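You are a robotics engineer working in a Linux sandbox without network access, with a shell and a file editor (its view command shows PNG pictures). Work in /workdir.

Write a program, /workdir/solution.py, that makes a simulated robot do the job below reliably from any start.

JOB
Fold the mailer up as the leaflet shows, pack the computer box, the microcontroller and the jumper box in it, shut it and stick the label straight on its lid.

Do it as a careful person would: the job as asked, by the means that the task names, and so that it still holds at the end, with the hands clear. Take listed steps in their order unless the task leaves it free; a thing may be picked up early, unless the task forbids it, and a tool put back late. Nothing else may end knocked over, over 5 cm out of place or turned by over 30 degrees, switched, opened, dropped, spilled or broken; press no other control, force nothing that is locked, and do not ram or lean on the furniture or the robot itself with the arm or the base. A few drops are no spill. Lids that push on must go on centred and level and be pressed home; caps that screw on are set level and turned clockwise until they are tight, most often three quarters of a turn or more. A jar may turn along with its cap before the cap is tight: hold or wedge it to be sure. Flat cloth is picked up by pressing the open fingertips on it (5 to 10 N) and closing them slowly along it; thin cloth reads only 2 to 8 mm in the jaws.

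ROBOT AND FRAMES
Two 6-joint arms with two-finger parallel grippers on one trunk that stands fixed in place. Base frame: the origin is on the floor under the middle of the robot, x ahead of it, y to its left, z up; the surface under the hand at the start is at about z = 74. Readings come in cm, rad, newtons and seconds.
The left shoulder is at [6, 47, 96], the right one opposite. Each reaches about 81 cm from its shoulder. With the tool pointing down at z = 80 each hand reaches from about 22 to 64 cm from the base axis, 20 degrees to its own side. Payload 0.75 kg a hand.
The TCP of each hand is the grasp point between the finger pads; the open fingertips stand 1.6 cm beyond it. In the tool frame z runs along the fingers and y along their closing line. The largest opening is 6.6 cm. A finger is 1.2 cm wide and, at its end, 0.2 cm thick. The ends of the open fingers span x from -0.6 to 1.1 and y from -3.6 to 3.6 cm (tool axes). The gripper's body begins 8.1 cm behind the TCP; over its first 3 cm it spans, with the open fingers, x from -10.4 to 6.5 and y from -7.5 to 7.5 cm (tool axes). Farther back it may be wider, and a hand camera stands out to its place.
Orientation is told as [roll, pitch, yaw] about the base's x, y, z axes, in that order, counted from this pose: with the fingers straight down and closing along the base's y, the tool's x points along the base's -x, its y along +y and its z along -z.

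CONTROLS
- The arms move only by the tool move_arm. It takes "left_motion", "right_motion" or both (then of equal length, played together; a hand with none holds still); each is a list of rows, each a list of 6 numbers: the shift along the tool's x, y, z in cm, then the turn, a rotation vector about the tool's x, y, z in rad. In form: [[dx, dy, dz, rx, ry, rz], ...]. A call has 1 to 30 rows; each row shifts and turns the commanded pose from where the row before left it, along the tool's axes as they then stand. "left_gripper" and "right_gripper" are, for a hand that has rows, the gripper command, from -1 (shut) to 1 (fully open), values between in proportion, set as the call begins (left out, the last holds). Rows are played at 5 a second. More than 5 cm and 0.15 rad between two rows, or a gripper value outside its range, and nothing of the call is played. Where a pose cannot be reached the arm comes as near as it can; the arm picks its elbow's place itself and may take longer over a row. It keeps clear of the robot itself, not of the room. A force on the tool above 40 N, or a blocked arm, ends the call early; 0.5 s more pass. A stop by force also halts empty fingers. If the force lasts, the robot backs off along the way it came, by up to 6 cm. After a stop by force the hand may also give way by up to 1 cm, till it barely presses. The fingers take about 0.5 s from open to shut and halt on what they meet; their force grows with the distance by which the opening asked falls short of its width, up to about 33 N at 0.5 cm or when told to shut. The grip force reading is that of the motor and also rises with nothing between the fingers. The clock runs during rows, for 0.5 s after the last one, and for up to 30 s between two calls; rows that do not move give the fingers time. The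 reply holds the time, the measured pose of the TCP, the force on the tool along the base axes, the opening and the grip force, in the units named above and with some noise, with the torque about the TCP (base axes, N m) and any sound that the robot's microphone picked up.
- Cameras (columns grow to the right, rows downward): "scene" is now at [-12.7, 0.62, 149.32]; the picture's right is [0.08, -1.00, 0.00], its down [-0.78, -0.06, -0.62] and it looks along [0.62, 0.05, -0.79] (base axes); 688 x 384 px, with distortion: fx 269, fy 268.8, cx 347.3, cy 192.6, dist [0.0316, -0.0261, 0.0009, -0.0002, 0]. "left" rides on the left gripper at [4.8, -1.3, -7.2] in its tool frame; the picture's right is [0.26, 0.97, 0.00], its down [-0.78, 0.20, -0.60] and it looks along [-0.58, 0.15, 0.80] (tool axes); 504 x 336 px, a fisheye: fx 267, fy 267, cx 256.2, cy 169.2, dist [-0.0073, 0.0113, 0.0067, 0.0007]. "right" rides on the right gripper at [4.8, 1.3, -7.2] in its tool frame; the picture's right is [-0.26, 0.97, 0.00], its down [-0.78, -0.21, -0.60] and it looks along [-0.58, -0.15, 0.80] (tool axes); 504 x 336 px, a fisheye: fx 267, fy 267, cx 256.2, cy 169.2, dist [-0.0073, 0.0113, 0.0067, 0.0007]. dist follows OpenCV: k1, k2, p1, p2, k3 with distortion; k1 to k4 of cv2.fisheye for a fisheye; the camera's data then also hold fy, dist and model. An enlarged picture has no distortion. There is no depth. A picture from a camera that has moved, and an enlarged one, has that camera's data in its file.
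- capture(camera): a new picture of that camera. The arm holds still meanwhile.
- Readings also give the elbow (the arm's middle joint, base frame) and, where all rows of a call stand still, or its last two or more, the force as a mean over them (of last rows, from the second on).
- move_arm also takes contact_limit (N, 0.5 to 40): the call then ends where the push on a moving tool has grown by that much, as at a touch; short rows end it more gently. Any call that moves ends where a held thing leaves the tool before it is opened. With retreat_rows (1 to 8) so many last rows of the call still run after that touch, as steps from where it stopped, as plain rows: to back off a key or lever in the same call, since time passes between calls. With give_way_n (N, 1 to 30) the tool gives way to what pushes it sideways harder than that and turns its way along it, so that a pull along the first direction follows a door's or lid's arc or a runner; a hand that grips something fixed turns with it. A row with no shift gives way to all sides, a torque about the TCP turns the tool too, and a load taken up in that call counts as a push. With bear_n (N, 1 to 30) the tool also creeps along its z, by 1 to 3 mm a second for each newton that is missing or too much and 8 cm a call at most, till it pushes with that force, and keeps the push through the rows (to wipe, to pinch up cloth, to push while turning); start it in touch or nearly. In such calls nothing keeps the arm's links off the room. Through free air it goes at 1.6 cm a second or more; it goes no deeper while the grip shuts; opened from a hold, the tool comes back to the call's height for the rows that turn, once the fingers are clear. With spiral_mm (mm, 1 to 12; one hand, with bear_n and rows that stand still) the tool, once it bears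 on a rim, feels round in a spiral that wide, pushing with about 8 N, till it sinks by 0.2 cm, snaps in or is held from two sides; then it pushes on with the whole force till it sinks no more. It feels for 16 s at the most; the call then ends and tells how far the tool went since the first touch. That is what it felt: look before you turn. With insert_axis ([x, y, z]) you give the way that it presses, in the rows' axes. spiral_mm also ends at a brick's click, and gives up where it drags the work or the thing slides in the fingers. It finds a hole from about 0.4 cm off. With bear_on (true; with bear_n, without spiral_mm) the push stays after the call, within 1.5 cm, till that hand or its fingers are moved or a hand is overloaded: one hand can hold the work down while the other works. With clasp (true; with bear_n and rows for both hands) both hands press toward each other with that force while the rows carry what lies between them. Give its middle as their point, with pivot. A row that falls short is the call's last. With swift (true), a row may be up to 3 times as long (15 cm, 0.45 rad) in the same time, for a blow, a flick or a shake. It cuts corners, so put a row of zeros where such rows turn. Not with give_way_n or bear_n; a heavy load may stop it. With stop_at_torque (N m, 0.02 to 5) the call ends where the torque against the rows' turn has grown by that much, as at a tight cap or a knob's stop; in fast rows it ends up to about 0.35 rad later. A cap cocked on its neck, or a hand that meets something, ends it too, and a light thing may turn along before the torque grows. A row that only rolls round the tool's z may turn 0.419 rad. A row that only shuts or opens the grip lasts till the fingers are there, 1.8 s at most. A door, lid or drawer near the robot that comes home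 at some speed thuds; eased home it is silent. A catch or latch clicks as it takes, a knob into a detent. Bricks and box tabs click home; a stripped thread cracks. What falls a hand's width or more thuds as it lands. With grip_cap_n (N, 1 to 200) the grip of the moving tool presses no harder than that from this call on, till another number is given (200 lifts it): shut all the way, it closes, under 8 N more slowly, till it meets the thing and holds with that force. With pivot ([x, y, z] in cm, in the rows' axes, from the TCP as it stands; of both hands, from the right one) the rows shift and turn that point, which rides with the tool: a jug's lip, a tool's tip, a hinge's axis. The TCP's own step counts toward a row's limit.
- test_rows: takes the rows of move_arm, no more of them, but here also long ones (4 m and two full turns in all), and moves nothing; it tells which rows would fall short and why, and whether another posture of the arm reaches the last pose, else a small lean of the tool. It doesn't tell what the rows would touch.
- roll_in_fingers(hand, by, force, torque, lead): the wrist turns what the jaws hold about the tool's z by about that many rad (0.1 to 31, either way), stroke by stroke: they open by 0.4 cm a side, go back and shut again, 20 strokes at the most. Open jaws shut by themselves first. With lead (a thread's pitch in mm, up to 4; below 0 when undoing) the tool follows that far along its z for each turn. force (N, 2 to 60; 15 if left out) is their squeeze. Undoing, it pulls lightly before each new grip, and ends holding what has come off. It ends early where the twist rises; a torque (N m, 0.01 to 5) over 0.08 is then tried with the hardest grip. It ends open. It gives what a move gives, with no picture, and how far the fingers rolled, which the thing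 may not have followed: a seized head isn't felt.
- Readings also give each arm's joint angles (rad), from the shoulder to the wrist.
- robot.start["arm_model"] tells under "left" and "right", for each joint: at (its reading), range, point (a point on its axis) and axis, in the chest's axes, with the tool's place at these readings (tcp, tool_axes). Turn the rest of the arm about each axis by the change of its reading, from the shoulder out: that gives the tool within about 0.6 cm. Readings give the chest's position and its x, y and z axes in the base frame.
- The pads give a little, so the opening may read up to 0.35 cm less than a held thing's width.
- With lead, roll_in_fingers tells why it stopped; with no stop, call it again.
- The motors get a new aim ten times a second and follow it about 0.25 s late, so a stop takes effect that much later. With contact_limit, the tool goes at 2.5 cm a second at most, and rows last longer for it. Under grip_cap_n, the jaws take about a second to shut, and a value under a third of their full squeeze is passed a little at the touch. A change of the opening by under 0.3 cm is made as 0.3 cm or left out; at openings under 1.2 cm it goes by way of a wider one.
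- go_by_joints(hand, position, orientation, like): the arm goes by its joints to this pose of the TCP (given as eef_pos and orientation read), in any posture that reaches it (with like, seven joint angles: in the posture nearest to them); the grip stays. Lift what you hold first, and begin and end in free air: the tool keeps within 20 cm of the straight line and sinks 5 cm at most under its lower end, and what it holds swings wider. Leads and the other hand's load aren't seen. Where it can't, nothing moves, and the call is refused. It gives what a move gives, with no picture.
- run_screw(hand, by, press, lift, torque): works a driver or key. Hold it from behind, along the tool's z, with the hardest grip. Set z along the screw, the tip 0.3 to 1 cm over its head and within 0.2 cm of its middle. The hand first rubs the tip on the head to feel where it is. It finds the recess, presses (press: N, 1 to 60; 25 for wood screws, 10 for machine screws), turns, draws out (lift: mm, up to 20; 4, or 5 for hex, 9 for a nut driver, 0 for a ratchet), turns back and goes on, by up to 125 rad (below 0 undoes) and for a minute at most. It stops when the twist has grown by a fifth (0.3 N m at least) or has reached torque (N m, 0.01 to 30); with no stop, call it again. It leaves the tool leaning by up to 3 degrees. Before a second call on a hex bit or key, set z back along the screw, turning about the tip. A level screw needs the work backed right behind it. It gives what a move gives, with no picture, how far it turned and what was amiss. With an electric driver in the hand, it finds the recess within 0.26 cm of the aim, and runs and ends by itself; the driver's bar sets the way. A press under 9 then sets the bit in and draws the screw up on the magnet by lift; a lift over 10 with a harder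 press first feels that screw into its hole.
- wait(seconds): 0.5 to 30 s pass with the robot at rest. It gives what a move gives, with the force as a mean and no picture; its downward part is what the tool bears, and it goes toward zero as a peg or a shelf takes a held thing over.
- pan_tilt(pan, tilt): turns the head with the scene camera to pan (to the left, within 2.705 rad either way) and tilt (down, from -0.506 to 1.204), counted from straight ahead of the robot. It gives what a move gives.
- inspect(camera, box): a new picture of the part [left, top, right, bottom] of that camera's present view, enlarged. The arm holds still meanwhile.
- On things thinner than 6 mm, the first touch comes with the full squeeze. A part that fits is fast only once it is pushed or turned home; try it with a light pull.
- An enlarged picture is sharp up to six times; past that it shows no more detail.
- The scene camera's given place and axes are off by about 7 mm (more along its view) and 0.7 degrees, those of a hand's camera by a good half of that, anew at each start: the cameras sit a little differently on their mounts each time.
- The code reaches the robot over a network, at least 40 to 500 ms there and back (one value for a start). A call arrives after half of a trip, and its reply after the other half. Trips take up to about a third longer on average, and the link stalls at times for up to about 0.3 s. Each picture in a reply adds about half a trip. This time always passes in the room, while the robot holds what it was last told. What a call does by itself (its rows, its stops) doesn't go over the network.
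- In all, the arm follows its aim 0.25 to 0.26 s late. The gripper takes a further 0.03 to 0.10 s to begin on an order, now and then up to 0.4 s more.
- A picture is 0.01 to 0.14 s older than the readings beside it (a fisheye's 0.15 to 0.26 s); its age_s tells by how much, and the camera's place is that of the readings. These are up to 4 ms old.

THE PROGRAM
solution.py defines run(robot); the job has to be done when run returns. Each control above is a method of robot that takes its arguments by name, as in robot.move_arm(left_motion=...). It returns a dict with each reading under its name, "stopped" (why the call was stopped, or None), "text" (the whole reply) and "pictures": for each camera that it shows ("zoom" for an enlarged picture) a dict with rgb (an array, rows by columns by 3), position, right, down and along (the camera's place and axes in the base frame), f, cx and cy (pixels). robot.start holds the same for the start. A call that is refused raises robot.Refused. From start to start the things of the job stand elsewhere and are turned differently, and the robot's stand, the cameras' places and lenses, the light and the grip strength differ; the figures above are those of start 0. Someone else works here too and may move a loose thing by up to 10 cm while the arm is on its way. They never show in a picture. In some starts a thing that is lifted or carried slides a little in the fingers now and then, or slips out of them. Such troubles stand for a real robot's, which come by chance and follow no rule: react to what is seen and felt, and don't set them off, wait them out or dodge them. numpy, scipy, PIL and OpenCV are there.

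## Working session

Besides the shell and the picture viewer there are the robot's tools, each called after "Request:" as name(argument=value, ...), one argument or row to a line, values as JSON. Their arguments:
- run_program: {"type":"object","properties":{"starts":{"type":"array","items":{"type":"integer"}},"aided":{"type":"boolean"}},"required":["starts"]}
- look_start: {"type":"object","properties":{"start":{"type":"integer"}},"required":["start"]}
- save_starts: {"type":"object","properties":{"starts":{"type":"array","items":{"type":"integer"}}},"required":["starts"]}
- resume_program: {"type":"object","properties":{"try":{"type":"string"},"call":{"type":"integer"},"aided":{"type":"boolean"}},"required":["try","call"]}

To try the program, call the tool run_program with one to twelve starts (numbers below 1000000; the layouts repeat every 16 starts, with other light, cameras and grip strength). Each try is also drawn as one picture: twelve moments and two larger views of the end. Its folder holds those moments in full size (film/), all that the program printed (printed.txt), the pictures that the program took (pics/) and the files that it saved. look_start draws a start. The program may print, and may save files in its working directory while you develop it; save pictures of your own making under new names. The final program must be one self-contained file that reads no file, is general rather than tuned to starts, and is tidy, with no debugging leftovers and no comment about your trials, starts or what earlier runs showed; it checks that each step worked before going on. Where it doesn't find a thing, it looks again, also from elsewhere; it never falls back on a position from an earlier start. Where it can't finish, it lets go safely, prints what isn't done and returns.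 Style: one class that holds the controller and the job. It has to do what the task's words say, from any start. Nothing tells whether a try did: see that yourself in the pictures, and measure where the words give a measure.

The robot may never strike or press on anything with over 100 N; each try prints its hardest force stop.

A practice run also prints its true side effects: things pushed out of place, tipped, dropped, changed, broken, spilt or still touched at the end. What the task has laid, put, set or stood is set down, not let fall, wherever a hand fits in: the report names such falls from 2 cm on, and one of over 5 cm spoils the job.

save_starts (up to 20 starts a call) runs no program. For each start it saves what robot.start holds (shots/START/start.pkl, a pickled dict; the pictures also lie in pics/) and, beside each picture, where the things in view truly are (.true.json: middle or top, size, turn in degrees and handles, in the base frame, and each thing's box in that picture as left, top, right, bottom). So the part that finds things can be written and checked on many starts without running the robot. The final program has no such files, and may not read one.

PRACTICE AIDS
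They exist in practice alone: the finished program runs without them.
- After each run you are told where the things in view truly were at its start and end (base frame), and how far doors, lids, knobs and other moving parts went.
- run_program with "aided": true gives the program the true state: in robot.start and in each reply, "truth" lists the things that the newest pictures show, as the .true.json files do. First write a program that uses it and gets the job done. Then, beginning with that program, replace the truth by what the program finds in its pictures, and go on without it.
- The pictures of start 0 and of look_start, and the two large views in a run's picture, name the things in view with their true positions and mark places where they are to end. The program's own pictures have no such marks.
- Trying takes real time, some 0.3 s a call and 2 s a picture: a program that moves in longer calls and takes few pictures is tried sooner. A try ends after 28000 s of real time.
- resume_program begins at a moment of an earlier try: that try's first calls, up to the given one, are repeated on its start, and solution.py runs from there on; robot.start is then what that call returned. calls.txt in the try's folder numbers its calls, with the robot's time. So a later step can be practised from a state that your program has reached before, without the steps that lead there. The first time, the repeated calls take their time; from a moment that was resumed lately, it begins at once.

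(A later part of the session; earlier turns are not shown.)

```bash
cd /workdir && cat dev.py exp.py; ls runs | tail -20; ls runs/090_start102 | head; cat pp.py
```

```text
import pickle, json, builtins, sys, traceback, time
np.set_printoptions(precision=2, suppress=True, linewidth=200)
_LOG=open('log.txt','a')
TELL=('draw_ear','fold_ear','raise_side','right_wall','roll_side','fold_wing','crease_tuck','shut_lid')
def print(*a,end='\n'):
    _LOG.write(' '.join(str(x) for x in a)+end); _LOG.flush()
class Dev(MailerJob):
    watch=()
    def __init__(s,robot,state=None):
        s.n=0; s.T={}; s.x={}
        if state is None: super().__init__(robot)
        else:
            s.angles={}; s.things={}; s.clicks=0; s.packed=set()
            s.__dict__.update(state); s.strip=tuple(s.strip[:2]); s.robot=robot; s.troubles=Setback,robot.Refused; s.reading={**state['reading'],**robot.start}
        s.take(s.reading)
    def take(s,o):
        t=o.get('truth')
        if t:
            for a in (t['things'] if isinstance(t,dict) else t): s.T[a['name']]=dict(a,n=s.n)
    def call(s,control,**k):
        if s.n>=s.x.get('limit',9999): s.mark('limit'); raise KeyboardInterrupt
        o=super().call(control,**k); s.n+=1; s.take(o)
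        if control in('move_arm','wait'):
            odd=[l for l in o['text'].split('\n') if not l.startswith(('time_s','left_','right_','chest','head','left joints allow','right joints allow','truth','stops so far'))]
            if odd and control=='move_arm': print('   NOTE',s.n,s.where(),[l[:110] for l in odd],*([(s.force(h),s.joints(h),s.pose(h)[0]) for h in NAME if NAME[h]+'_motion' in k] if o['stopped'] or 'out of reach' in o['text'] else []))
        return o
    def where(s):
        f=sys._getframe(); out=[]
        while f:
            if f.f_code.co_name not in('where','call','move','run_paths','swing','run','<module>','lean_on') and f.f_locals.get('self') is s: out.append(f'{f.f_code.co_name}:{f.f_lineno}')
            f=f.f_back
        return '<'.join(out[:2])
    def move(s,ways,*a,**k):
        r=super().move(ways,*a,**k); w=s.where()
        if w.split(':')[0] in s.watch:
            for h,x in ways.items(): s.peek(w.split('<')[0],h,(x[-1] if isinstance(x,list) else x)[3])
        return r
    def glide(s,h,*a,**k):
        r=super().glide(h,*a,**k)
        if 'roll_side' in s.watch: s.peek('roll_glide',h,TIP)
        return r
    def peek(s,w,h,by):
        s.scene_view(s.to_world(np.array((3,0,9))+np.array([(23,23,0),(-23,-23,0),(23,-23,0),(-23,23,0)])*[0.55,1,1])); tp,ta=s.true_state()
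        keys=[('outer',h),('top',h),('inner',h)] if w.startswith(('roll','seat')) else [('top',h),('inner',h),('ear',1,1),('ear',-1,1)] if w[:5]=='prise' else ['lid','tuck',('wing',1),('wing',-1)] if w[:4] in('shut','crea','pres') else []
        p,R=s.pose(h); f=lambda v:' '.join(f'{x:.1f}' for x in v)
        print(f'   w[{s.n}] {w} {NAME[h][0]} tip {f(s.tip(h,by))} d {f(p-s.forward(h,s.goal[h][0])[0])} F {" ".join(f"{x:.0f}" for x in s.force(h))} w{s.width(h)} |',*[round(ta[k]) if k in ta else '?' for k in keys],'| M',tp is not None and f(tp+s.gauge-s.place))
    def mark(s,tag=''):
        d={k:v for k,v in s.__dict__.items() if k not in('robot','watch','troubles')}
        d['reading']={k:v for k,v in s.reading.items() if k not in('pictures','truth')}
        if d['scene']: d['scene']={k:(np.zeros_like(v) if k=='rgb' else v) for k,v in d['scene'].items() if k!='maps'}|{'maps':{}}
        pickle.dump(d,open(f'state_{s.n}.pkl','wb')); print(f'== mark {s.n} {tag} t={s.reading["time_s"]}')
    def show(s,tag='',hands=(1,-1),by=TIP):
        t=f'[{s.n}] {tag}'
        for h in hands:
            p,R=s.pose(h); t+=f' | {NAME[h][0]} tip{s.tip(h,by).round(1)} d{(p-s.forward(h,s.goal[h][0])[0]).round(1)} F{s.force(h).round(0)} w{s.width(h)}'
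        print(t)
    def tell(s,tag=''):
        m=s.T.get('mailer')
        if m: print(f'      {tag} M',m['centre'][:2],(m['yaw']+270)%360-180,m.get('tilt') or '',{k[7:].replace('left ','L').replace('right ','R').replace(' wall',''):round(v['now']) for k,v in s.T.items() if 'now' in v and v['n']>=s.n and abs(v['now']-s.x.get(k,0))>1.4})
        s.x.update({k:v['now'] for k,v in s.T.items() if 'now' in v and abs(v['now']-s.x.get(k,0))>1.4})
    def look(s,p=(3,0,3),r=20,tag=''):
        v=s.scene_view(s.to_world(np.array(p)+np.array([(r,r,0),(-r,-r,0),(r,-r,0),(-r,r,0)])*[0.55,1,1])); s.tell(tag); return v
    def true_place(s,tag=''):
        s.look((3,0,3),22,tag); m=s.T['mailer']; s.place=vec(*m['centre'][:2],(m['yaw']+270)%360-180)
    def true_things(s):
        for k in ITEMS+['label']:
            a=s.T[k]; s.things[k]=vec(*a['centre'][:2],a['foot_top_z'][0],a['yaw'])
        x,y,z,yaw=s.things['label']; yaw=yaw%180-90; s.things['feeder']=vec(x+6*cosd(yaw),y+6*sind(yaw),TABLE,yaw)
    # full-flow logging
    gauge=np.zeros(3)
    def true_state(s):
        ang={}
        for p in PANELS:
            if p=='base': continue
            if p=='lid': k='lid'
            elif p=='tuck': k='tuck flap'
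            elif p[0]=='wall': k=('back' if p[1]==1 else 'front')+' wall'
            elif p[0]=='ear': k=NAME[p[2]]+(' back' if p[1]==1 else ' front')+' ear'
            else: k=NAME[p[1]]+' '+dict(outer='outer wall',inner='inner wall',top='wall top',wing='lid wing')[p[0]]
            a=s.T.get('mailer '+k)
            if a and a['n']>=s.n: ang[p]=a['now']
        m=s.T.get('mailer')
        return (vec(*m['centre'][:2],(m['yaw']+270)%360-180) if m and m['n']>=s.n else None),ang
    @staticmethod
    def short(p): return p if isinstance(p,str) else p[0][:3]+''.join({1:'B',-1:'F'}[v] if (p[0] in('wall','ear') and i==0) else {1:'L',-1:'R'}[v] for i,v in enumerate(p[1:]))
    def keep(s,kind,**d):
        with open('seen.pkl','ab') as f: pickle.dump(dict(d,kind=kind,n=s.n,scene_error=s.scene_error,levels=s.card_levels,T={k:v for k,v in s.T.items() if v['n']>=s.n}),f)
    def fit_mailer(s,cam,doubtful):
        t0=time.process_time(); place,angles,share=super().fit_mailer(cam,doubtful); tp,ta=s.true_state()
        s.keep('mailer',place=s.place,angles=dict(s.angles),doubtful=doubtful,tp=tp,ta=ta)
        bad={s.short(p):(round(angles.get(p,0)),round(v)) for p,v in ta.items() if p in doubtful or abs(v-angles.get(p,0))>7}
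        err=None if tp is None else (place-tp).round(1)
        print(f'  [{s.n}] locate {place.round(1)} err {err} share {share:.2f}',' '.join(f'{k}:{a}/{b}' for k,(a,b) in bad.items()))
        if tp is not None:
            if (np.abs(err-s.gauge)>(0.6,0.6,2.5)).any() or share<0.55: print('     BAD place')
            for p in doubtful:
                if p in ta and abs(ta[p]-angles[p])>15: print('     BAD angle',s.short(p))
        return place,angles,share
    def fit_thing(s,cam,name,pose,*a):
        share,r=super().fit_thing(cam,name,pose,*a); t=s.T.get(name); t=t if t and t['n']>=s.n else None
        s.keep('thing',name=name,pose=pose,cam={k:v for k,v in cam.items() if k not in('rgb','maps')})
        err=None if not t else vec(*(r[:2]-t['centre'][:2]),(r[3]-t['yaw']+90)%180-90).round(1)
        print(f'  [{s.n}] {name} {"hand" if cam["fisheye"] else "scene"} {r[[0,1,3]].round(1)} share {share:.2f} err {err}')
        return share,r
    def is_packed(s,name):
        r=super().is_packed(name); t=s.T.get(name); s.keep('packed',name=name,place=s.place)
        print(f'  [{s.n}] packed {name} {r}',t and t['n']>=s.n and (s.to_mailer(t['centre']).round(1),round(t['yaw']-s.place[2]),t['tilt'])); return r
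    def see_lid(s):
        s.keep('lid0',place=s.place,angles=dict(s.angles)); super().see_lid(); tp,ta=s.true_state(); print(f'  [{s.n}] see_lid',s.angles['lid'],'true',ta.get('lid'),ta.get('tuck'))
    def see_held_label(s):
        s.keep('held0',pose=s.pose(RIGHT)); r=super().see_held_label(); t=s.T.get('label'); s.keep('held',pose=s.pose(RIGHT))
        print(f'  [{s.n}] held label {r}',s.label_grip.round(2),t and (s.to_mailer(t['centre']).round(2),round(t['yaw']+90-s.place[2],1),t['tilt'],t['n'])); return r
    def solve_calibration(s,*a):
        r=super().solve_calibration(*a); m=s.T.get('mailer'); s.gauge=s.place-vec(*m['centre'][:2],(m['yaw']+270)%360-180) if m else np.zeros(3); print(f'  [{s.n}] calibration {r:.2f}',s.place.round(1),m and (m['centre'][:2],(m['yaw']+270)%360-180)); return r
    def pin(s,h,options,*a,**k):
        super().pin(h,options,*a,**k)
        if 'hold_wall' in s.where(): print(f'  [{s.n}] hold_wall tip',s.tip(h).round(2),s.force(h))
    def choose_work_place(s):
        super().choose_work_place(); print('  strip',vec(*s.strip),'work',s.work_place.round(1))
    def clear_hands(s):
        e=sys.exc_info()[1]
        if e: print('     at',' < '.join(f'{f.name}:{f.lineno}' for f in traceback.extract_tb(e.__traceback__)[::-1][:4]))
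        if s.T: s.look(tag='setback')
        super().clear_hands()
    def persist(s,step,*a,**k):
        s.mark(f'{step.__name__} {a} cpu={time.process_time():.0f}'); return super().persist(step,*a,tries=s.x.get('tries',3))
    def steps(s): return super().steps()[s.x.get('first',0):s.x.get('last',99)]
    def go(s,first=0,last=99,calls=9999,tries=3):
        s.x.update(first=first,last=last,limit=s.n+calls,tries=tries)
        try: s.run(); s.mark('end')
        except KeyboardInterrupt: pass
for _n in('slide_mailer','tow_mailer','lift_ear','raise_wall','draw_ear','fold_ear','raise_side','right_wall','roll_side','seat_side','carry','drag_clear','fold_wing','crease_tuck','shut_lid','peel_label','lay_label'):
    def _f(s,*a,_n=_n,**k):
        n=s.n; r=getattr(MailerJob,_n)(s,*a,**k); print(f'  [{n}-{s.n}] {_n}',*[np.round(x,1) if not isinstance(x,str) else x for x in a],'' if r is None else f'-> {r*1:.2f}',end='')
        if _n in TELL: s.look((3,0,6),23)
        else: print()
        return r
    setattr(Dev,_n,_f)
def guarded(f):
    def run(robot):
        try: f(start(robot))
        except Exception: print(traceback.format_exc()[-900:])
    return run
@guarded
def run(c):
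    c.watch=("seat_side",); c.go(calls=800,tries=3)
089_start72
089_start73
089_start75
089_start77
089_start78
089_start79
089_start88
089_start94
090_start100
090_start101
090_start102
090_start103
090_start104
090_start105
090_start106
090_start107
090_start96
090_start97
090_start98
090_start99
calls.txt
film
film.png
pics
printed.txt
solution.py
from seen import *
def shots(run):
    calls=[l.split() for l in open(f'runs/{run}/calls.txt')]
    pics=[p for p in sorted(glob.glob(f'runs/{run}/pics/*.png')) if '/000_' not in p]
    sh=[int(c[0]) for c in calls if c[3] in('capture','inspect')]
    return dict(zip(sh[-len(pics):],pics))
if __name__=='__main__':
    ims=[]; cols=3; crop=(100,590)
    for x in sys.argv[1:]:
        if x.startswith('c'): cols=int(x[1:]); continue
        if x=='full': crop=(0,999); continue
        if 'start' in x: run=x; m=shots(run); continue
        lo,_,hi=x.partition('-')
        for n in ([n for n in m if int(lo)<=n<=int(hi)] if hi else [min(m,key=lambda n:abs(n-int(lo)))]):
            im=cv2.imread(m[n]); im=im[:,crop[0]:crop[1]].copy() if im.shape[1]>600 else im
            cv2.putText(im,f'{run} {n}',(3,14),0,0.5,(0,255,0),1); ims.append(im)
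    montage(ims,cols)
```

```bash
cd /workdir && cat src/a_head.py src/b_arm.py
```

```text
"""Fold a mailer, pack three boxes in it, shut it and label it.

Lengths are in cm, angles in degrees unless they are joint angles. The mailer's frame has its origin on the table under
the middle of the base, x toward the lid and y to the left. A hand is named by its side: +1 is left, -1 is right.
"""
import itertools
import re

import cv2
import numpy as np
from scipy.ndimage import map_coordinates
from scipy.optimize import least_squares
from scipy.spatial.transform import Rotation

LEFT, RIGHT = 1, -1
BACK, FRONT = 1, -1
NAME = {LEFT: 'left', RIGHT: 'right'}
TABLE = 74.0
JOINTS = [0, 1, 3, 4, 5, 6]
DOWN = np.diag([-1.0, 1.0, -1.0])
TIP = np.array([0.25, 0.0, 1.6])
UP = np.array([0.0, 0.0, 1.0])
STIFFNESS = np.array([80.0, 190, 260, 130, 100, 50])
HAND_PARTS = [((-3.2, -7.6, -10), (2, 7.6, -7.7)), ((2, -2.7, -9.6), (6.4, 2.7, -7.3)),
              ((-10.4, -2.6, -14), (-4, 2.6, -10)), ((-4, -2.6, -22), (2.5, 2.6, -10))]
DECK = (-50, -60, 77.2), (17.8, 60, 83.2)
HAND_ROOM = [(-10, 12.3, 8, 17.8), (-8, 8.5, 8, 25), (-7.5, 7.5, -25.3, -8), (-9.5, 10, -17, -8)]
MAT_LOAD = [(0, 1.2), (3.5, 3.2), (10.3, 7.2)]
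TINTS = {'card': ((1, 0, -1), 0.13), 'computer box': ((-1, 0, 1), 0.09), 'microcontroller': ((0.7, -1.4, 0.7), 0.09),
         'jumper box': ((-0.35, 1.35, -1), 0.135), 'mat': ((-0.7, 1.4, -0.7), 0.08)}
GRID = np.stack(np.meshgrid(np.arange(-10, 85, 0.5), np.arange(-70, 70, 0.5), indexing='ij'), -1)
SIZES = {'computer box': (8.8, 5.7, 1.7), 'jumper box': (7.6, 4.0, 1.6), 'microcontroller': (6.2, 3.0, 1.6),
         'feeder': (12.0, 11.8, 7.5), 'label': (8.8, 4.4, 0.0)}
SLOTS = {'computer box': (0.4, 2.2, 0.3, 6), 'microcontroller': (0.4, -3.6, 0.3, -6), 'jumper box': (0.4, 1.8, 2.0, 0)}
ITEMS = list(SLOTS)
GRIP_HEIGHT = 0.6
LABEL_GRIP, LABEL_PLACE = (-1.3, -3.4, 15), (0.0, -2.05)

CARD = 0.3
RIM = 6.6
OVER_RIM = (-2.5, 0, 9.5)
HALF_OUTLINE = [(-11.97, 1.6), (-11.97, 8.5), (-11.65, 8.5), (-11.65, 11.4), (-10.3, 13.65), (-5.85, 13.65), (-5.6, 13.7),
                (-5.6, 15.8), (-5.35, 15.8), (-5.2, 21.95), (-3.9, 21.95), (-3.9, 22.2), (-2.1, 22.2), (-2.1, 21.95),
                (2.1, 21.95), (2.1, 22.2), (3.9, 22.2), (3.9, 21.95), (5.2, 21.95), (5.35, 15.8), (5.6, 15.8), (5.6, 13.7),
                (5.85, 13.65), (10.3, 13.65), (11.65, 11.4), (11.65, 8.5), (11.97, 8.5), (12.2, 7.64), (12.8, 9.7),
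                (14.6, 11.7), (17.0, 13.0), (20.2, 13.0), (22.8, 7.64), (23.0, 7.2), (27.5, 7.2), (28.6, 6.0), (28.6, 0.0)]
OUTLINE = np.array(HALF_OUTLINE + [(x, -y) for x, y in HALF_OUTLINE[::-1]])
BLANK = np.c_[OUTLINE, np.zeros(len(OUTLINE))]
FLUTED = {('wall', FRONT): [(-11.97, -8.3), (-11.97, 8.3)],
          **{('ear', FRONT, h): [(-11.65, 8.7 * h), (-11.65, 11.4 * h), (-10.3, 13.65 * h)] for h in NAME}}


def panel_tree():
    """For each panel of the blank: its parent, a point on its crease, the axis it folds about and its corners when flat."""
    def span(x0, x1, y0, y1):
        return [(x0, y0), (x1, y0), (x1, y1), (x0, y1)]

    tree = {'base': (None, (0, 0), (0, 0), span(-5.67, 5.67, -8.83, 8.83))}
    for end in (BACK, FRONT):
        tree['wall', end] = 'base', (5.67 * end, 0), (0, -end), span(5.67 * end, 11.97 * end, -8.5, 8.5)
    tree['lid'] = ('wall', BACK), (11.97, 0), (0, -1), span(11.97, 23.0, -7.64, 7.64)
    tree['tuck'] = 'lid', (23.0, 0), (0, -1), [(23.0, -7.2), (27.5, -7.2), (28.6, -6.0), (28.6, 6.0), (27.5, 7.2), (23.0, 7.2)]
    for h in NAME:
        for end in (BACK, FRONT):
            ear = [(5.85, 8.5), (11.65, 8.5), (11.65, 11.4), (10.3, 13.65), (5.85, 13.65)]
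            tree['ear', end, h] = ('wall', end), (0, 8.5 * h), (h, 0), [(x * end, y * h) for x, y in ear]
        tree['outer', h] = 'base', (0, 8.83 * h), (h, 0), span(-5.6, 5.6, 8.83 * h, 15.13 * h)
        tree['top', h] = ('outer', h), (0, 15.13 * h), (h, 0), span(-5.6, 5.6, 15.13 * h, 15.83 * h)
        tree['inner', h] = ('top', h), (0, 15.83 * h), (h, 0), span(-5.3, 5.3, 15.83 * h, 21.95 * h)
        wing = [(12.2, 7.64), (22.8, 7.64), (20.2, 13.0), (17.0, 13.0), (14.6, 11.7), (12.8, 9.7)]
        tree['wing', h] = 'lid', (0, 7.64 * h), (h, 0), [(x, y * h) for x, y in wing]
    return tree


PANELS = panel_tree()


def vec(*values):
    return np.array(values, float)


def unit(v):
    return np.asarray(v, float) / np.linalg.norm(v)


def rot(v):
    return cv2.Rodrigues(np.asarray(v, float))[0]


def rotvec(R):
    return cv2.Rodrigues(np.asarray(R, float))[0].ravel() if np.trace(R) > -0.9 else Rotation.from_matrix(R).as_rotvec()


def about(axis, degrees):
    return rot(np.eye(3)['xyz'.index(axis)] * np.radians(degrees))


def sind(degrees):
    return np.sin(np.radians(degrees))


def cosd(degrees):
    return np.cos(np.radians(degrees))


def lean(azimuth, tilt, roll=0):
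    """Tool axes with the fingers leaning toward an azimuth. At roll 0 they close level, the camera on the lower side."""
    return about('z', azimuth) @ about('y', -tilt) @ DOWN @ about('z', roll)


def folded(panel, points, angles):
    """Where points of a panel, given as on the flat blank with their height over it, lie when the creases have these angles."""
    points = np.array(points, float)
    while panel != 'base':
        parent, hinge, axis, _ = PANELS[panel]
        hinge = vec(*hinge, CARD / 2)
        points = (points - hinge) @ rot(vec(*axis, 0) * np.radians(angles.get(panel, 0))).T + hinge
        panel = parent
    return points


def slabs(angles):
    """The corners of every panel, under and upper face, in the mailer's frame."""
    return [folded(panel, [(x, y, z) for x, y in PANELS[panel][3] for z in (0, CARD)], angles) for panel in PANELS]


def field(x0, x1, y0, y1):
    return vec((x0, y0, 0), (x1, y0, 0), (x1, y1, 0), (x0, y1, 0))


def corners(name, pose):
    """The corners of a thing whose underside's middle lies at a pose (x, y, z, yaw), those of its underside first."""
    box = np.array([(x, y, z) for z in (0, 2) for x, y in ((1, 1), (-1, 1), (-1, -1), (1, -1))]) * SIZES[name] / 2
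    return box @ about('z', pose[3]).T + pose[:3]


def project(cam, points):
    X = (np.atleast_2d(points) - cam['position']) @ cam['axes']
    if cam['fisheye']:
        r = np.hypot(X[:, 0], X[:, 1]) + 1e-9
        t = np.arctan2(r, X[:, 2])
        xy = X[:, :2] * (t * np.polyval([*cam['dist'][::-1], 1], t * t) / r)[:, None]
    else:
        k1, k2, p1, p2, k3 = cam['dist']
        x, y = (X[:, :2] / np.maximum(X[:, 2:], 1e-3)).T
        r = np.minimum(x * x + y * y, 3)
        g = 1 + r * (k1 + r * (k2 + r * k3))
        xy = np.c_[x * g + 2 * p1 * x * y + p2 * (r + 2 * x * x), y * g + p1 * (r + 2 * y * y) + 2 * p2 * x * y]
    return xy * cam['focus'] + cam['centre']


def shifted(cam, change, pivot=None):
    """The camera, turned about a pivot (itself by default) by change[3:] and shifted by change[:3]."""
    R = rot(change[3:6])
    pivot = cam['position'] if pivot is None else pivot
    return dict(cam, position=pivot + R @ (cam['position'] - pivot) + change[:3], axes=R @ cam['axes'])


def sample(image, pixels):
    return map_coordinates(image, [pixels[..., 1], pixels[..., 0]], order=1, mode='nearest')


class Setback(Exception):
    """A step that did not work out."""


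class MailerJob:
    def __init__(self, robot):
        self.robot = robot
        self.troubles = Setback, robot.Refused, ValueError
        self.reading = dict(robot.start)
        self.chain = {h: self.read_chain(h) for h in NAME}
        self.offset = {h: np.zeros(6) for h in NAME}
        self.mount = {h: np.zeros(6) for h in NAME}
        self.scene_error = np.zeros(6)
        self.play = {h: np.zeros(6) for h in NAME}
        self.command, self.goal = {}, {}
        for h in NAME:
            self.resync(h)
        self.scene = None
        self.place, self.work_place, self.clear_of_feeder = vec(0, 0, 0), None, None
        self.angles = {}
        self.things = {}
        self.packed = set()
        self.table = {}
        self.strip = -69, 69
        self.card_levels = None
        self.label_grip = vec(*LABEL_GRIP)
        self.clicks = 0

    # ---- arms ----

    def call(self, control, **arguments):
        reply = getattr(self.robot, control)(**arguments)
        self.reading.update(reply)
        self.clicks += sum(line.count('click') for line in reply.get('text', '').splitlines() if line.startswith('heard'))
        return reply

    def read_chain(self, h):
        model, chest = self.reading['arm_model'][NAME[h]], vec(*self.reading['chest position'])
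        u, _, w = np.linalg.svd(np.array(model['tool_axes']).T)
        return dict(at=np.array(model['at'])[JOINTS], range=np.array(model['range'])[JOINTS], tcp=model['tcp'] + chest,
                    point=np.array(model['point'])[JOINTS] + chest, axis=[unit(model['axis'][j]) for j in JOINTS], R=u @ w)

    def forward(self, h, q):
        """TCP, tool axes, joint places and joint axes at these joint angles."""
        chain, R, t, places, axes = self.chain[h], np.eye(3), np.zeros(3), np.empty((6, 3)), np.empty((6, 3))
        for j in range(6):
            places[j], axes[j] = R @ chain['point'][j] + t, R @ chain['axis'][j]
            R = R @ rot(chain['axis'][j] * (q[j] - chain['at'][j]))
            t = places[j] - R @ chain['point'][j]
        return R @ chain['tcp'] + t, R @ chain['R'], places, axes

    def inverse(self, h, p, R, q):
        """The joint angles near q that bring the tool to a pose, or None."""
        low, high = (self.chain[h]['range'] + self.offset[h][:, None] + [0.04, -0.04]).T
        for _ in range(60):
            here, axes_here, places, axes = self.forward(h, q)
            miss = np.r_[p - here, 20 * rotvec(R @ axes_here.T)]
            if miss @ miss < 1e-4:
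                break
            J = np.r_[np.cross(axes, here - places).T, 20 * axes.T]
            step = np.linalg.solve(J.T @ J + 0.3 * np.eye(6), J.T @ miss)
            q = np.clip(q + step * min(1, 0.4 / np.abs(step).max()), low, high)
        return q if miss @ miss < 0.01 else None

    def posture(self, h, p, R, bend=1):
        """Joint angles for a pose, with the wrist bent the usual way (1) or the other (-1), or None."""
        chain = self.chain[h]
        wrist = p - 20 * R[:, 2] - chain['point'][1]
        if np.linalg.norm(wrist) > 59.5:
            return None
        q = vec(np.arctan2(-h * wrist[1], wrist[0]), 0.4, 1.6, 0, 1, 0)
        for _ in range(6):
            _, _, places, axes = self.forward(h, q)
            J = np.cross(axes[:3], places[4] - places[:3]).T
            q[:3] += np.clip(np.linalg.solve(J.T @ J + np.eye(3), J.T @ (p - 20 * R[:, 2] - places[4])), -0.5, 0.5)
        _, _, places, axes = self.forward(h, q)
        forearm = unit(places[4] - places[3])
        hinge = bend * np.cross(forearm, R[:, 2])
        q[3] = np.arctan2(np.cross(axes[4], hinge) @ axes[3], axes[4] @ hinge)
        q[4] = bend * np.arccos(np.clip(forearm @ R[:, 2], -1, 1))
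        _, now, _, axes = self.forward(h, q)
        q[5] = rotvec(R @ now.T) @ axes[5]
        return self.inverse(h, p, R, q)

    def joints(self, h):
        return np.array(self.reading[NAME[h] + '_joint angles'])[JOINTS] + self.offset[h]

    def pose(self, h):
        return self.forward(h, self.joints(h))[:2]

    def force(self, h):
        return vec(*self.reading[NAME[h] + '_contact_force'])

    def width(self, h):
        return self.reading[NAME[h] + '_grip_width']

    def resync(self, h, stopped_at=None):
        """Take the measured pose as the commanded one, as the robot does at a stop; the hand may have sagged since then."""
        turn = Rotation.from_euler('xyz', self.reading[NAME[h] + '_orientation']).as_matrix()
        sag = 0 if stopped_at is None else np.clip(self.forward(h, stopped_at)[0][2] - self.pose(h)[0][2], 0, 0.8)
        self.command[h] = vec(*self.reading[NAME[h] + '_eef_pos']) + sag * UP, turn @ DOWN
        self.goal[h] = self.joints(h), np.zeros(3)

    def anchor(self, h):
        """With the hand at rest in free air, work back from where it is to what it has been commanded."""
        self.goal[h] = self.joints(h), np.zeros(3)
        self.command[h] = self.order(h, *self.goal[h])

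    def order(self, h, q, push):
        """The pose to command so that the soft joints come to rest at q while the tool pushes with a force."""
        p, _, places, axes = self.forward(h, q)
        weight = np.zeros(6)
        for mass, middle, count in ((0.8, (places[1] + places[2]) / 2, 2), (0.85, (places[2] + places[4]) / 2, 3),
                                    (0.95, (places[4] + p) / 2, 6)):
            weight[:count] += mass * 0.0981 * (np.cross(middle - places[:count], [0, 0, -1]) * axes[:count]).sum(1)
        sag = weight * vec(0, 2.45, 2.55, 2.5, 12, 0)
        friction = vec(5.5, 0, 0, 3.3, 3, 5.5) + np.abs(weight) * vec(0, 1.68, 2.25, 0, 0, 0)
        load = np.cross(axes, p - places) @ push / 100
        return self.forward(h, q - self.offset[h] + (friction * self.play[h] - sag) / 1000 + load / STIFFNESS)[:2]

    @staticmethod
    def spot(point, R, push=(0, 0, 0), by=TIP):
        """A waypoint that brings the tool's point `by` to a point and pushes with a force."""
        return point - R @ by, R, vec(*push), by

    def way(self, point, R, push=(0, 0, 0), by=TIP):
        """The same with point, axes and push in the mailer's frame."""
        turn = about('z', self.place[2])
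        return self.spot(self.to_world(point), turn @ R, turn @ vec(*push), by)

    def goal_way(self, h, shift=0):
        """A waypoint where a hand was last sent, or beside that."""
        p, R, _, _ = self.forward(h, self.goal[h][0])
        return p + shift, R, np.zeros(3), TIP

    def to_world(self, points, place=None):
        x, y, yaw = self.place if place is None else place
        return np.asarray(points, float) @ about('z', yaw).T + (x, y, TABLE)

    def to_mailer(self, points):
        return (np.asarray(points, float) - (*self.place[:2], TABLE)) @ about('z', self.place[2])

    def tip(self, h, by=TIP):
        p, R = self.pose(h)
        return self.to_mailer(p + R @ by)

    def move(self, ways, speed=12, turn=0.6, rest=0, **options):
        """Lead the hands through their waypoints on straight lines; the hands keep step with each other."""
        ways = {h: w if isinstance(w, list) else [w] for h, w in ways.items()}
        paths = {h: [self.goal[h]] for h in ways}
        for i in range(max(map(len, ways.values()))):
            legs = {}
            for h, w in ways.items():
                (p, R, _, _), (goal, axes, push, by) = self.forward(h, paths[h][-1][0]), w[min(i, len(w) - 1)]
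                legs[h] = p + R @ by, goal + axes @ by, R, rotvec(R.T @ axes), paths[h][-1][1], push, by
            count = max(max(np.linalg.norm(b - a) / speed, np.linalg.norm(swing) / turn, np.linalg.norm(g - f) / 25)
                        for a, b, _, swing, f, g, _ in legs.values())
            count = max(1, int(np.ceil(5 * count - 0.05)))
            for h, (a, b, R, swing, f, g, by) in legs.items():
                for t in np.arange(1, count + 1) / count:
                    axes = R @ rot(swing * t)
                    q = self.inverse(h, a + (b - a) * t - axes @ by, axes, paths[h][-1][0])
                    if q is None:
                        raise Setback(f'the {NAME[h]} hand cannot reach {(a + (b - a) * t).round(1)}')
                    paths[h].append((q, f + (g - f) * t))
        return self.run_paths({h: path[1:] + path[-1:] * rest for h, path in paths.items()}, **options)

    def swing(self, targets, rest=0, pace=1, **options):
        """Bring the hands through lists of joint angles in free air, every joint at an even pace."""
        paths = {h: [self.goal[h][0]] for h in targets}
        for stage in zip(*targets.values()):
            count = 1
            for h, q in zip(targets, stage):
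                poses = [self.forward(h, a) for a in np.linspace(paths[h][-1], q, 9)]
                count = max(count, np.abs(q - paths[h][-1]).max() / 0.2)
                for (p, R, _, _), (p2, R2, _, _) in zip(poses, poses[1:]):
                    count = max(count, 8 * np.linalg.norm(p2 - p) / 4.2, 8 * np.linalg.norm(rotvec(R.T @ R2)) / 0.14)
            for h, q in zip(targets, stage):
                paths[h] += list(np.linspace(paths[h][-1], q, int(np.ceil(count / pace)) + 1)[1:])
        steps = {h: [(q, np.zeros(3)) for q in path[1:] + path[-1:] * rest] for h, path in paths.items()}
        return self.run_paths(steps, **options)

    def past_straight_wrist(self, h, ways):
        """Joint angles for waypoints that may lead close by the wrist's straight position, where its roll would whip round.

        There the wrist bends right through to the other side; the fingertip keeps to its way and the axes give a little."""
        start, plain = self.goal[h][0], [self.posture(h, p, R) for p, R, _, _ in ways]
        last = self.posture(h, *ways[-1][:2], -1)
        if all(q is not None for q in plain):
            wrist = np.array([start] + plain)[:, 3:5]
            if last is None or wrist[:, 1].min() > 0.24 and np.abs(np.diff(wrist[:, 0])).max() < 1:
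                return plain
        if last is None:
            raise Setback(f'the {NAME[h]} hand cannot reach {ways[-1][0].round(1)}')
        found = []
        for (p, R, _, by), guess in zip(ways, np.linspace(start, last, len(ways) + 1)[1:]):
            def misses(q):
                here, axes, _, _ = self.forward(h, q)
                return np.r_[here + axes @ by - p - R @ by, rotvec(R.T @ axes), 0.35 * (q[3] - guess[3])]

            found.append(least_squares(misses, guess, max_nfev=12).x)
        return found

    def glide(self, h, q, push, rows=3, rest=0, **options):
        """Go to joint angles and a push at an even pace."""
        (start, before), rows = self.goal[h], max(rows, int(np.abs(q - self.goal[h][0]).max() / 0.12) + 1)
        steps = [(start + (q - start) * t, before + (push - before) * t) for t in np.arange(1, rows + 1) / rows]
        return self.run_paths({h: steps + steps[-1:] * rest}, **options)

    def set_grip(self, h, width, cap=200, rows=5):
        """Open or shut the fingers while the hand stays as it is."""
        self.run_paths({h: [self.goal[h]] * rows}, grip={h: width}, grip_cap_n=cap)

    def lean_on(self, pushes):
        """Let hands that touch something stay where they are and push with these forces (in the mailer's frame)."""
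        turn = about('z', self.place[2])
        return self.run_paths({h: [(self.joints(h), self.goal[h][1] * (1 - t) + t * turn @ push) for t in (0.35, 0.7, 1, 1)]
                               for h, push in pushes.items()})

    def run_paths(self, paths, grip=None, carrying=False, **options):
        """Play lists of (joint angles, push) as rows. Returns whether they ran to their end."""
        for first in range(0, len(next(iter(paths.values()))), 30):
            arguments = {NAME[h] + '_gripper': float(np.clip(width / 3.3 - 1, -1, 1)) for h, width in (grip or {}).items()}
            for h, path in paths.items():
                rows, (p, R) = [], self.command[h]
                for q, push in path[first:first + 30]:
                    self.play[h] = np.clip(self.play[h] + (q - self.goal[h][0]) / 0.002, -1, 1)
                    self.goal[h] = q, push
                    target, axes = self.order(h, q, push)
                    shift, swing = R.T @ (target - p), rotvec(R.T @ axes)
                    shift *= min(1, 4.9 / (np.linalg.norm(shift) + 1e-9))
                    swing *= min(1, 0.148 / (np.linalg.norm(swing) + 1e-9))
                    rows.append([*map(float, shift), *map(float, swing)])
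                    p, R = p + R @ shift, R @ rot(swing)
                arguments[NAME[h] + '_motion'], self.command[h] = rows, (p, R)
            reply = self.call('move_arm', **arguments, **options)
            if reply['stopped']:
                holds = {h: self.goal[h] for h in NAME if h not in paths}
                done = first + int((re.findall(r'row (\d+)', reply['stopped']) or [1])[0]) - 1
                for h in NAME:
                    self.resync(h, paths[h][max(0, min(done, len(paths[h])) - 1)][0] if h in paths else holds[h][0])
                if carrying or 'left the tool' not in reply['stopped']:
                    return False
                paths = {h: path[min(done, len(path) - 1):] for h, path in paths.items()}
                count = len(next(iter(paths.values())))
                return self.run_paths({**paths, **{h: [goal] * count for h, goal in holds.items()}}, grip, **options)
            if 'out of reach' in reply['text']:
                for h in paths:
                    self.anchor(h)
                return False
        return True

    def jump(self, h, q=None):
        """Go to joint angles, or to a safe place, by the robot's own joint motion; the commanded pose is then exactly known."""
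        q = self.posture(h, vec(30, 30 * h, 100), DOWN) if q is None else q
        p, R = self.forward(h, q - self.offset[h])[:2]
        self.call('go_by_joints', hand=NAME[h], position=p.tolist(), like=np.insert(q - self.offset[h], 2, 0).tolist(),
                  orientation=Rotation.from_matrix(R @ DOWN).as_euler('xyz').tolist())
        self.resync(h)
        self.command[h] = p, R
```

```bash
cd /workdir && ls runs | grep -E "^07[89]|^08" | tr '\n' ' '; echo; grep -l "roll_" runs/08*/log.txt | head -3; for f in runs/08*/log.txt; do if grep -q "tabs of a side" $f; then echo $f; fi; done; sed -n 1,400p runs/090_start102/calls.txt | awk '{print $1,$2,$3,$4,$5,$6}' | sed -n 215,300p | cut -c1-60 | paste - - - | column -t | cut -c1-200
```

```text
078_start0 078_start1 078_start10 078_start12 078_start13 078_start14 078_start15 078_start2 078_start3 078_start5 078_start7 078_start8 079_start0 079_start1 079_start11 079_start12 079_start15 079_start2 079_start4 079_start5 079_start6 079_start7 079_start8 079_start9 080_start16 080_start18 080_start19 080_start20 080_start22 080_start23 080_start24 080_start26 080_start27 080_start29 080_start30 080_start31 081_start17 081_start21 081_start25 081_start28 081_start32 081_start34 081_start36 081_start38 081_start39 081_start42 081_start45 081_start47 082_start36 083_start28 084_start38 085_start38 086_start38 087_start38 088_start48 088_start50 088_start51 088_start52 088_start54 088_start55 088_start56 088_start58 088_start59 088_start60 088_start61 088_start62 089_start64 089_start65 089_start67 089_start69 089_start72 089_start73 089_start75 089_start77 089_start78 089_start79 089_start88 089_start94 
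runs/080_start16/log.txt
runs/080_start18/log.txt
runs/080_start19/log.txt
runs/088_start62/log.txt
runs/089_start65/log.txtbash: column: command not found
```

```bash
cd /workdir && f=$(ls runs/079_*/log.txt | head -1); echo $f; grep -E "roll_|seat_" $f | cut -c1-170 | head -50; grep -n "roll_side\|setback" runs/08*_start65/log.txt | cut -c1-250
```

```text
runs/079_start0/log.txt
   w[250] roll_side:1252 l tip -1.1 16.0 4.8 d -0.1 0.0 -0.1 F -3 1 2 w3.2 | 41 9 9 | M 0.0 -0.1 -0.9
   w[252] roll_side:1253 l tip -1.2 8.5 7.6 d -0.2 0.2 -0.4 F -3 5 5 w3.2 | 91 14 10 | M 0.0 -0.1 -0.9
   w[254] roll_side:1254 l tip -1.2 7.6 6.9 d -0.2 -0.0 -0.7 F -1 3 10 w3.3 | 91 63 15 | M 0.0 -0.1 -0.9
   w[256] roll_side:1255 l tip -1.2 7.6 6.1 d -0.2 0.2 -1.0 F -3 4 12 w3.33 | 90 96 16 | M 0.0 -0.1 -0.9
   w[258] roll_side:1256 l tip -1.1 7.3 5.7 d -0.2 -0.1 -0.6 F -2 4 21 w3.46 | 90 99 22 | M 0.0 -0.1 -0.9
   w[261] roll_side:1258 l tip -1.2 7.2 7.0 d -0.2 -0.1 -0.3 F 3 1 -5 w3.23 | 90 66 10 | M 0.0 -0.1 -0.9
   w[263] roll_glide l tip -0.8 7.1 5.1 d 0.1 -0.0 0.0 F 3 0 -2 w4.75 | 90 80 12 | M 0.0 -0.1 -0.9
   w[265] roll_glide l tip -0.8 6.9 3.6 d -0.0 -0.1 -0.3 F -0 4 4 w5.12 | 90 98 18 | M 0.0 -0.1 -0.9
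   w[267] roll_glide l tip -0.8 6.7 2.6 d 0.0 -0.2 -0.1 F -2 4 4 w4.88 | 90 99 30 | M 0.0 -0.2 -0.9
   w[269] roll_glide l tip -0.9 6.7 1.9 d -0.1 -0.5 0.1 F -1 4 3 w4.32 | 90 99 44 | M 0.0 -0.2 -0.9
   w[271] roll_glide l tip -0.9 7.9 1.8 d -0.1 -0.5 0.1 F -3 2 1 w3.86 | 90 99 60 | M 0.0 -0.2 -0.9
   NOTE 274 roll_side:1268<lock_side:1624 ['heard: click, click']
   w[275] roll_side:1268 l tip -0.8 8.3 1.7 d 0.2 -0.2 0.2 F -5 7 32 w0.86 | 90 80 100 | M 0.1 -0.2 -0.9
   w[277] roll_side:1269 l tip -0.9 8.2 1.8 d 0.1 -0.3 0.1 F 1 -0 -4 w0.82 | 90 80 100 | M 0.1 -0.2 -0.9
   w[280] roll_side:1275 l tip -1.0 8.4 8.4 d -0.0 -0.1 -0.1 F 1 -1 -2 w2.54 | 90 80 99 | M 0.0 -0.2 -0.9
  [247-280] roll_side 1        M [33.7, -2.0] -7.0  {'Louter': 90, 'Lwall top': 80, 'Linner': 99, 'Lback ear': 90, 'Lfront ear': 90}
  [281-284] seat_side 1 
   w[348] roll_side:1252 r tip -1.3 -16.2 4.7 d -0.3 -0.1 -0.2 F -3 -2 2 w3.17 | 40 9 11 | M -0.0 -0.2 -0.5
   w[350] roll_side:1253 r tip -1.4 -8.6 7.8 d -0.4 -0.1 -0.2 F -3 -5 5 w3.17 | 90 12 12 | M -0.0 -0.2 -0.5
   w[352] roll_side:1254 r tip -1.4 -7.7 7.0 d -0.4 0.1 -0.5 F -1 -1 9 w3.27 | 90 58 20 | M 0.1 -0.2 -0.5
   w[354] roll_side:1255 r tip -1.4 -7.6 6.2 d -0.5 -0.2 -0.9 F -2 -2 9 w3.3 | 89 98 20 | M 0.1 -0.2 -0.5
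   w[356] roll_side:1256 r tip -1.4 -7.4 5.9 d -0.4 0.1 -0.4 F -2 -3 20 w3.46 | 90 99 23 | M 0.1 -0.2 -0.5
   w[359] roll_side:1258 r tip -1.2 -7.4 7.2 d -0.2 0.1 -0.1 F 2 -1 -4 w3.2 | 90 63 12 | M 0.1 -0.2 -0.5
   w[361] roll_glide r tip -1.0 -7.1 5.1 d -0.1 0.0 -0.0 F 1 -1 -2 w4.79 | 90 81 15 | M 0.1 -0.2 -0.5
   w[363] roll_glide r tip -1.2 -7.0 3.6 d -0.3 0.0 -0.3 F -0 -4 4 w5.12 | 90 97 18 | M 0.1 -0.2 -0.5
   w[365] roll_glide r tip -1.1 -6.8 2.6 d -0.2 0.2 -0.2 F -1 -3 4 w5.12 | 90 99 34 | M 0.1 -0.2 -0.5
   w[367] roll_glide r tip -1.1 -7.0 1.7 d -0.2 0.3 -0.1 F -1 -2 3 w4.59 | 90 99 45 | M 0.1 -0.2 -0.5
   w[369] roll_glide r tip -1.0 -7.8 2.0 d -0.1 0.6 0.3 F 0 -0 4 w3.73 | 90 99 57 | M 0.1 -0.2 -0.5
   w[374] roll_side:1273 r tip -1.1 -7.8 2.0 d -0.1 0.7 0.3 F 0 2 5 w2.81 | 89 87 74 | M 0.1 -0.2 -0.5
   NOTE 377 roll_side:1268<lock_side:1624 ['stopped in row 7 (right hand): the force on the tool passed its limit at 44 N (the readings are from after the stop); the comm
   w[378] roll_side:1268 r tip -1.1 -8.5 2.0 d 0.0 0.0 0.0 F -1 -2 2 w0.86 | 90 72 109 | M 0.2 -0.2 -0.5
   w[380] roll_side:1269 r tip -0.9 -8.4 1.9 d 0.1 0.1 0.2 F -1 1 5 w0.86 | 90 72 109 | M 0.3 -0.1 0.5
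   w[383] roll_side:1273 r tip -0.8 -8.3 2.0 d 0.2 0.2 0.3 F -1 -2 -1 w1.55 | 90 70 109 | M 0.3 -0.1 0.5
   w[387] roll_side:1268 r tip -0.7 -8.3 1.9 d 0.3 0.2 0.4 F -3 -4 22 w0.86 | 90 77 103 | M 0.3 0.0 0.5
   w[389] roll_side:1269 r tip -0.9 -8.2 2.2 d 0.2 0.2 0.5 F 2 4 -7 w0.86 | 90 78 103 | M 0.2 -0.1 -0.5
   w[392] roll_side:1273 r tip -0.8 -8.2 2.7 d 0.2 0.3 1.0 F 0 1 -3 w1.58 | 90 78 102 | M 0.3 -0.1 -0.5
   NOTE 395 roll_side:1268<lock_side:1624 ['heard: click, click']
   w[396] roll_side:1268 r tip -0.7 -8.2 2.3 d 0.4 0.2 0.8 F -4 -6 28 w0.82 | 90 82 99 | M 0.4 0.0 -0.5
   w[398] roll_side:1269 r tip -0.8 -8.3 2.4 d 0.2 0.2 0.7 F 2 4 -1 w0.82 | 90 82 99 | M 0.3 -0.1 -0.5
   w[401] roll_side:1275 r tip -0.8 -8.1 9.4 d 0.2 0.3 0.9 F -0 -0 -3 w2.54 | 90 82 98 | M 0.3 -0.1 -0.5
  [345-401] roll_side -1        M [34.8, -2.3] -7.0  {'Router': 90, 'Rinner': 98, 'Rwall top': 82}
  [402-405] seat_side -1 
52:   NOTE 243 glide:367<roll_side:1287 ['stopped in row 3 (left hand): the held thing left the tool; the commanded pose is now the measured one'] (array([ 0. , -0.4,  1.9]), array([ 1.1 ,  0.69,  1.61, -0.51,  0.47,  1.45]), array([34.75,  0.86, 77.
53:  [230-307] roll_side 1        M [35.1, -6.1] -9.0  {'Lfront ear': 89, 'Louter': 52, 'Lwall top': 59, 'Linner': 49}
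59:setback: the tabs of a side did not stay in their slots
61:      setback M [35.1, -6.1] -9.0  {}
63:   NOTE 351 set_grip:371<roll_side:1289 ['heard: click, click']
64:  [331-356] roll_side 1        M [35.3, -6.7] -11.0  {'Louter': 90, 'Lwall top': 81, 'Linner': 98}
84:   NOTE 459 set_grip:371<roll_side:1297 ['heard: click, click']
85:  [429-466] roll_side -1        M [34.6, -0.2] -2.0  {'Rwall top': 81, 'Rinner': 98, 'Router': 90, 'Rfront ear': 90}
```

```bash
cd /workdir && cat runs/090_start102/printed.txt | cut -c1-300 | head -40; sed -n 1,5p runs/090_start102/calls.txt | cut -c1-300; awk 'NR>=285 && NR<=400' runs/090_start102/calls.txt | cut -c1-100
```

```text
setback: the tabs of a side did not stay in their slots
setback: the tabs of a side did not stay in their slots
setback: the tabs of a side did not stay in their slots
setback: the tabs of a side did not stay in their slots
Not done: locking the side on the right; packing the computer box; packing the microcontroller; packing the jumper box; folding the left wing; folding the right wing; shutting the lid; sticking the label on
1 1.4 s go_by_joints
2 3.0 s go_by_joints
3 4.2 s pan_tilt
4 4.3 s capture
5 4.5 s inspect
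285 528.3 s move_arm
286 529.7 s move_arm
287 533.8 s move_arm
288 533.9 s inspect
289 534.2 s inspect
290 538.1 s move_arm
291 539.9 s move_arm
292 541.1 s move_arm
293 542.5 s move_arm
294 546.2 s move_arm
295 548.2 s move_arm
296 552.2 s move_arm
297 553.6 s move_arm
298 558.4 s move_arm
299 559.4 s move_arm
300 562.4 s move_arm
301 573.0 s wait
302 574.5 s move_arm
303 578.3 s move_arm
304 579.3 s move_arm
305 583.5 s move_arm
306 594.1 s wait
307 595.9 s move_arm
308 597.3 s move_arm
309 598.7 s move_arm
310 602.4 s move_arm
311 605.6 s move_arm
312 605.7 s inspect
313 606.0 s inspect
314 609.9 s move_arm
315 611.9 s move_arm
316 613.1 s move_arm
317 614.5 s move_arm
318 616.3 s move_arm
319 617.9 s move_arm
320 619.9 s move_arm
321 623.9 s move_arm
322 625.1 s move_arm
323 628.1 s move_arm
324 630.7 s move_arm
325 634.9 s move_arm
326 637.5 s move_arm
327 639.0 s move_arm
328 640.4 s move_arm
329 644.0 s move_arm
330 645.8 s move_arm
331 645.9 s inspect
332 646.2 s inspect
333 650.0 s move_arm
334 651.8 s move_arm
335 653.0 s move_arm
336 654.4 s move_arm
337 657.2 s move_arm
338 658.4 s move_arm
339 661.0 s move_arm
340 662.6 s move_arm
341 663.8 s move_arm
342 665.6 s move_arm
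343 671.2 s wait
344 673.0 s move_arm
345 674.8 s move_arm
346 676.0 s move_arm
347 677.2 s move_arm
348 678.9 s move_arm
349 680.0 s move_arm
350 682.2 s move_arm
351 683.4 s move_arm
352 684.4 s move_arm
353 685.2 s move_arm
354 687.0 s move_arm
355 688.2 s move_arm
356 689.4 s move_arm
357 690.1 s move_arm
358 692.1 s move_arm
359 693.3 s move_arm
360 694.5 s move_arm
361 695.3 s move_arm
362 697.1 s move_arm
363 698.3 s move_arm
364 699.5 s move_arm
365 700.3 s move_arm
366 702.0 s move_arm
367 703.2 s move_arm
368 704.2 s move_arm
369 705.0 s move_arm
370 706.8 s move_arm
371 708.0 s move_arm
372 709.0 s move_arm
373 709.8 s move_arm
374 711.5 s move_arm
375 712.7 s move_arm
376 713.9 s move_arm
377 714.7 s move_arm
378 716.5 s move_arm
379 717.7 s move_arm
380 718.9 s move_arm
381 719.6 s move_arm
382 721.4 s move_arm
383 722.6 s move_arm
384 723.6 s move_arm
385 724.4 s move_arm
386 726.4 s move_arm
387 727.6 s move_arm
388 728.7 s move_arm
389 729.5 s move_arm
390 731.8 s move_arm
391 733.0 s move_arm
392 734.2 s move_arm
393 735.0 s move_arm
394 736.8 s move_arm
395 738.0 s move_arm
396 739.1 s move_arm
397 739.9 s move_arm
398 741.7 s move_arm
399 742.9 s move_arm
400 743.9 s move_arm
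```

```bash
cd /workdir && sed -n 40,66p runs/089_start65/log.txt | cut -c1-330; grep -n -B8 -A12 "tabs of a side" runs/088_start62/log.txt | cut -c1-260
```

```text
  [173-178] fold_ear 1 1        M [34.6, -5.9] -6.0  {'Lback ear': 88}
  [179-185] fold_ear 1 -1        M [34.6, -5.9] -6.0  {'Lfront ear': 97, 'front': 75}
  [191] locate [34.7 -6.3 -5.7] err [ 0.1 -0.3  0.3] share 0.77 earBR:0/-8 earFR:0/-9
== mark 191 stand_side (1,) cpu=12 t=439.3
  [192] locate [34.7 -6.2 -5.7] err [ 0.1 -0.2  0.3] share 0.79 innL:0/0 earBR:0/-8 earFR:0/-9
  [196-205] raise_side 1        M [34.6, -6.0] -6.0  {'Lwall top': 15, 'Linner': 4}
  [211] locate [34.7 -6.3 -6. ] err [ 0.1 -0.3 -0. ] share 0.81 innL:12/4 earBR:0/-8 earFR:0/-9
== mark 211 lock_side (1,) cpu=13 t=486.6
  [212] locate [34.7 -6.3 -6. ] err [ 0.1 -0.3  0. ] share 0.81 innL:12/4 earBR:0/-8 earFR:0/-9
  [216-220] right_wall 1 -1 99        M [34.8, -6.1] -7.0  {'front': 87}
  [221-226] right_wall 1 1 99        M [34.8, -6.1] -7.0  {'back': 86, 'Llid wing': 6}
  [230] locate [34.9 -6.3 -6.7] err [ 0.1 -0.2  0.3] share 0.83 walB:88/86 earBR:0/-8 earFR:0/-9
   NOTE 243 glide:367<roll_side:1287 ['stopped in row 3 (left hand): the held thing left the tool; the commanded pose is now the measured one'] (array([ 0. , -0.4,  1.9]), array([ 1.1 ,  0.69,  1.61, -0.51,  0.47,  1.45]), array([34.75,  0.86, 77.76]))
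  [230-307] roll_side 1        M [35.1, -6.1] -9.0  {'Lfront ear': 89, 'Louter': 52, 'Lwall top': 59, 'Linner': 49}
   w[310] seat_side:1308 l tip -0.9 7.8 9.7 d 0.0 -0.4 1.2 F -2 6 1 w0.0 | 52 59 49 | M 0.4 -0.1 -2.0
   w[312] seat_side:1309 l tip -1.0 8.0 6.9 d -0.0 -0.1 0.1 F -0 0 14 w0.0 | 50 65 54 | M 0.4 -0.1 -2.0
   w[314] seat_side:1310 l tip -0.9 7.7 10.0 d -0.0 -0.4 1.0 F 0 0 -3 w0.0 | 50 59 49 | M 0.4 -0.1 -2.0
  [308-314] seat_side 1 
  [320] locate [35.2 -6.4 -8.6] err [ 0.1 -0.3  0.4] share 0.79 earBR:0/-8 earFR:0/-9
setback: the tabs of a side did not stay in their slots
     at lock_side:1724 < persist:1627
      setback M [35.1, -6.1] -9.0  {}
  [326] locate [35.2 -6.4 -8.5] err [ 0.1 -0.3  0.5] share 0.88 earBR:0/-8 earFR:0/-9
   NOTE 351 set_grip:371<roll_side:1289 ['heard: click, click']
  [331-356] roll_side 1        M [35.3, -6.7] -11.0  {'Louter': 90, 'Lwall top': 81, 'Linner': 98}
   w[359] seat_side:1308 l tip -1.2 8.1 8.4 d -0.2 -0.1 -0.1 F -2 4 1 w0.0 | 90 81 98 | M 0.2 -0.6 -2.2
   w[361] seat_side:1309 l tip -1.2 8.0 6.8 d -0.3 -0.2 -0.0 F -3 4 24 w0.0 | 90 85 95 | M 0.2 -0.7 -2.2
56-  [271-296] roll_side 1        M [33.4, 12.5] -5.0  {'Linner': 99, 'Lwall top': 80, 'Lback ear': 90, 'Louter': 90, 'Lfront ear': 90}
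57-  [297-300] seat_side 1 
58-  [305] locate [ 34.9  21.2 -13.9] err [-0.  -0.1 -0.9] share 0.54 outL:55/51 topL:90/48 innL:90/62 winL:0/11
59-     BAD place
60-  [306] locate [ 34.9  21.3 -14. ] err [ 0. -0. -1.] share 0.54 outL:55/51 topL:90/48 innL:90/62 winL:0/11
61-     BAD place
62-  [307] locate [ 34.9  21.3 -14. ] err [ 0. -0. -1.] share 0.70 outL:33/51 topL:90/48 innL:90/62 winL:0/11
63-     BAD angle outL
64:setback: the tabs of a side did not stay in their slots
65-     at lock_side:1710 < persist:1613
66-      setback M [34.9, 21.3] -13.0  {'Linner': 62, 'Lwall top': 48, 'Lback ear': 87, 'Louter': 51}
67-  [314] locate [ 34.8  21.  -14. ] err [-0.1 -0.3 -1. ] share 0.54 outL:33/51 winL:0/11
68-     BAD place
69-  [315] locate [ 34.9  21.  -14.1] err [-0.  -0.3 -1.1] share 0.54 outL:33/51 winL:0/11
70-     BAD place
71-  [316] locate [ 34.9  21.  -14. ] err [-0.  -0.3 -1. ] share 0.54 outL:33/51 winL:0/11
72-     BAD place
73-setback: the right hand cannot reach [31.4 15.4 73.3]
74-     at choose:487 < pin:553 < pin:1900 < hold_floor:1161
75-      setback M [34.9, 21.3] -13.0  {}
76-  [322] locate [ 34.9  21.  -14. ] err [-0.  -0.3 -1. ] share 0.54 outL:33/51 winL:0/11
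```

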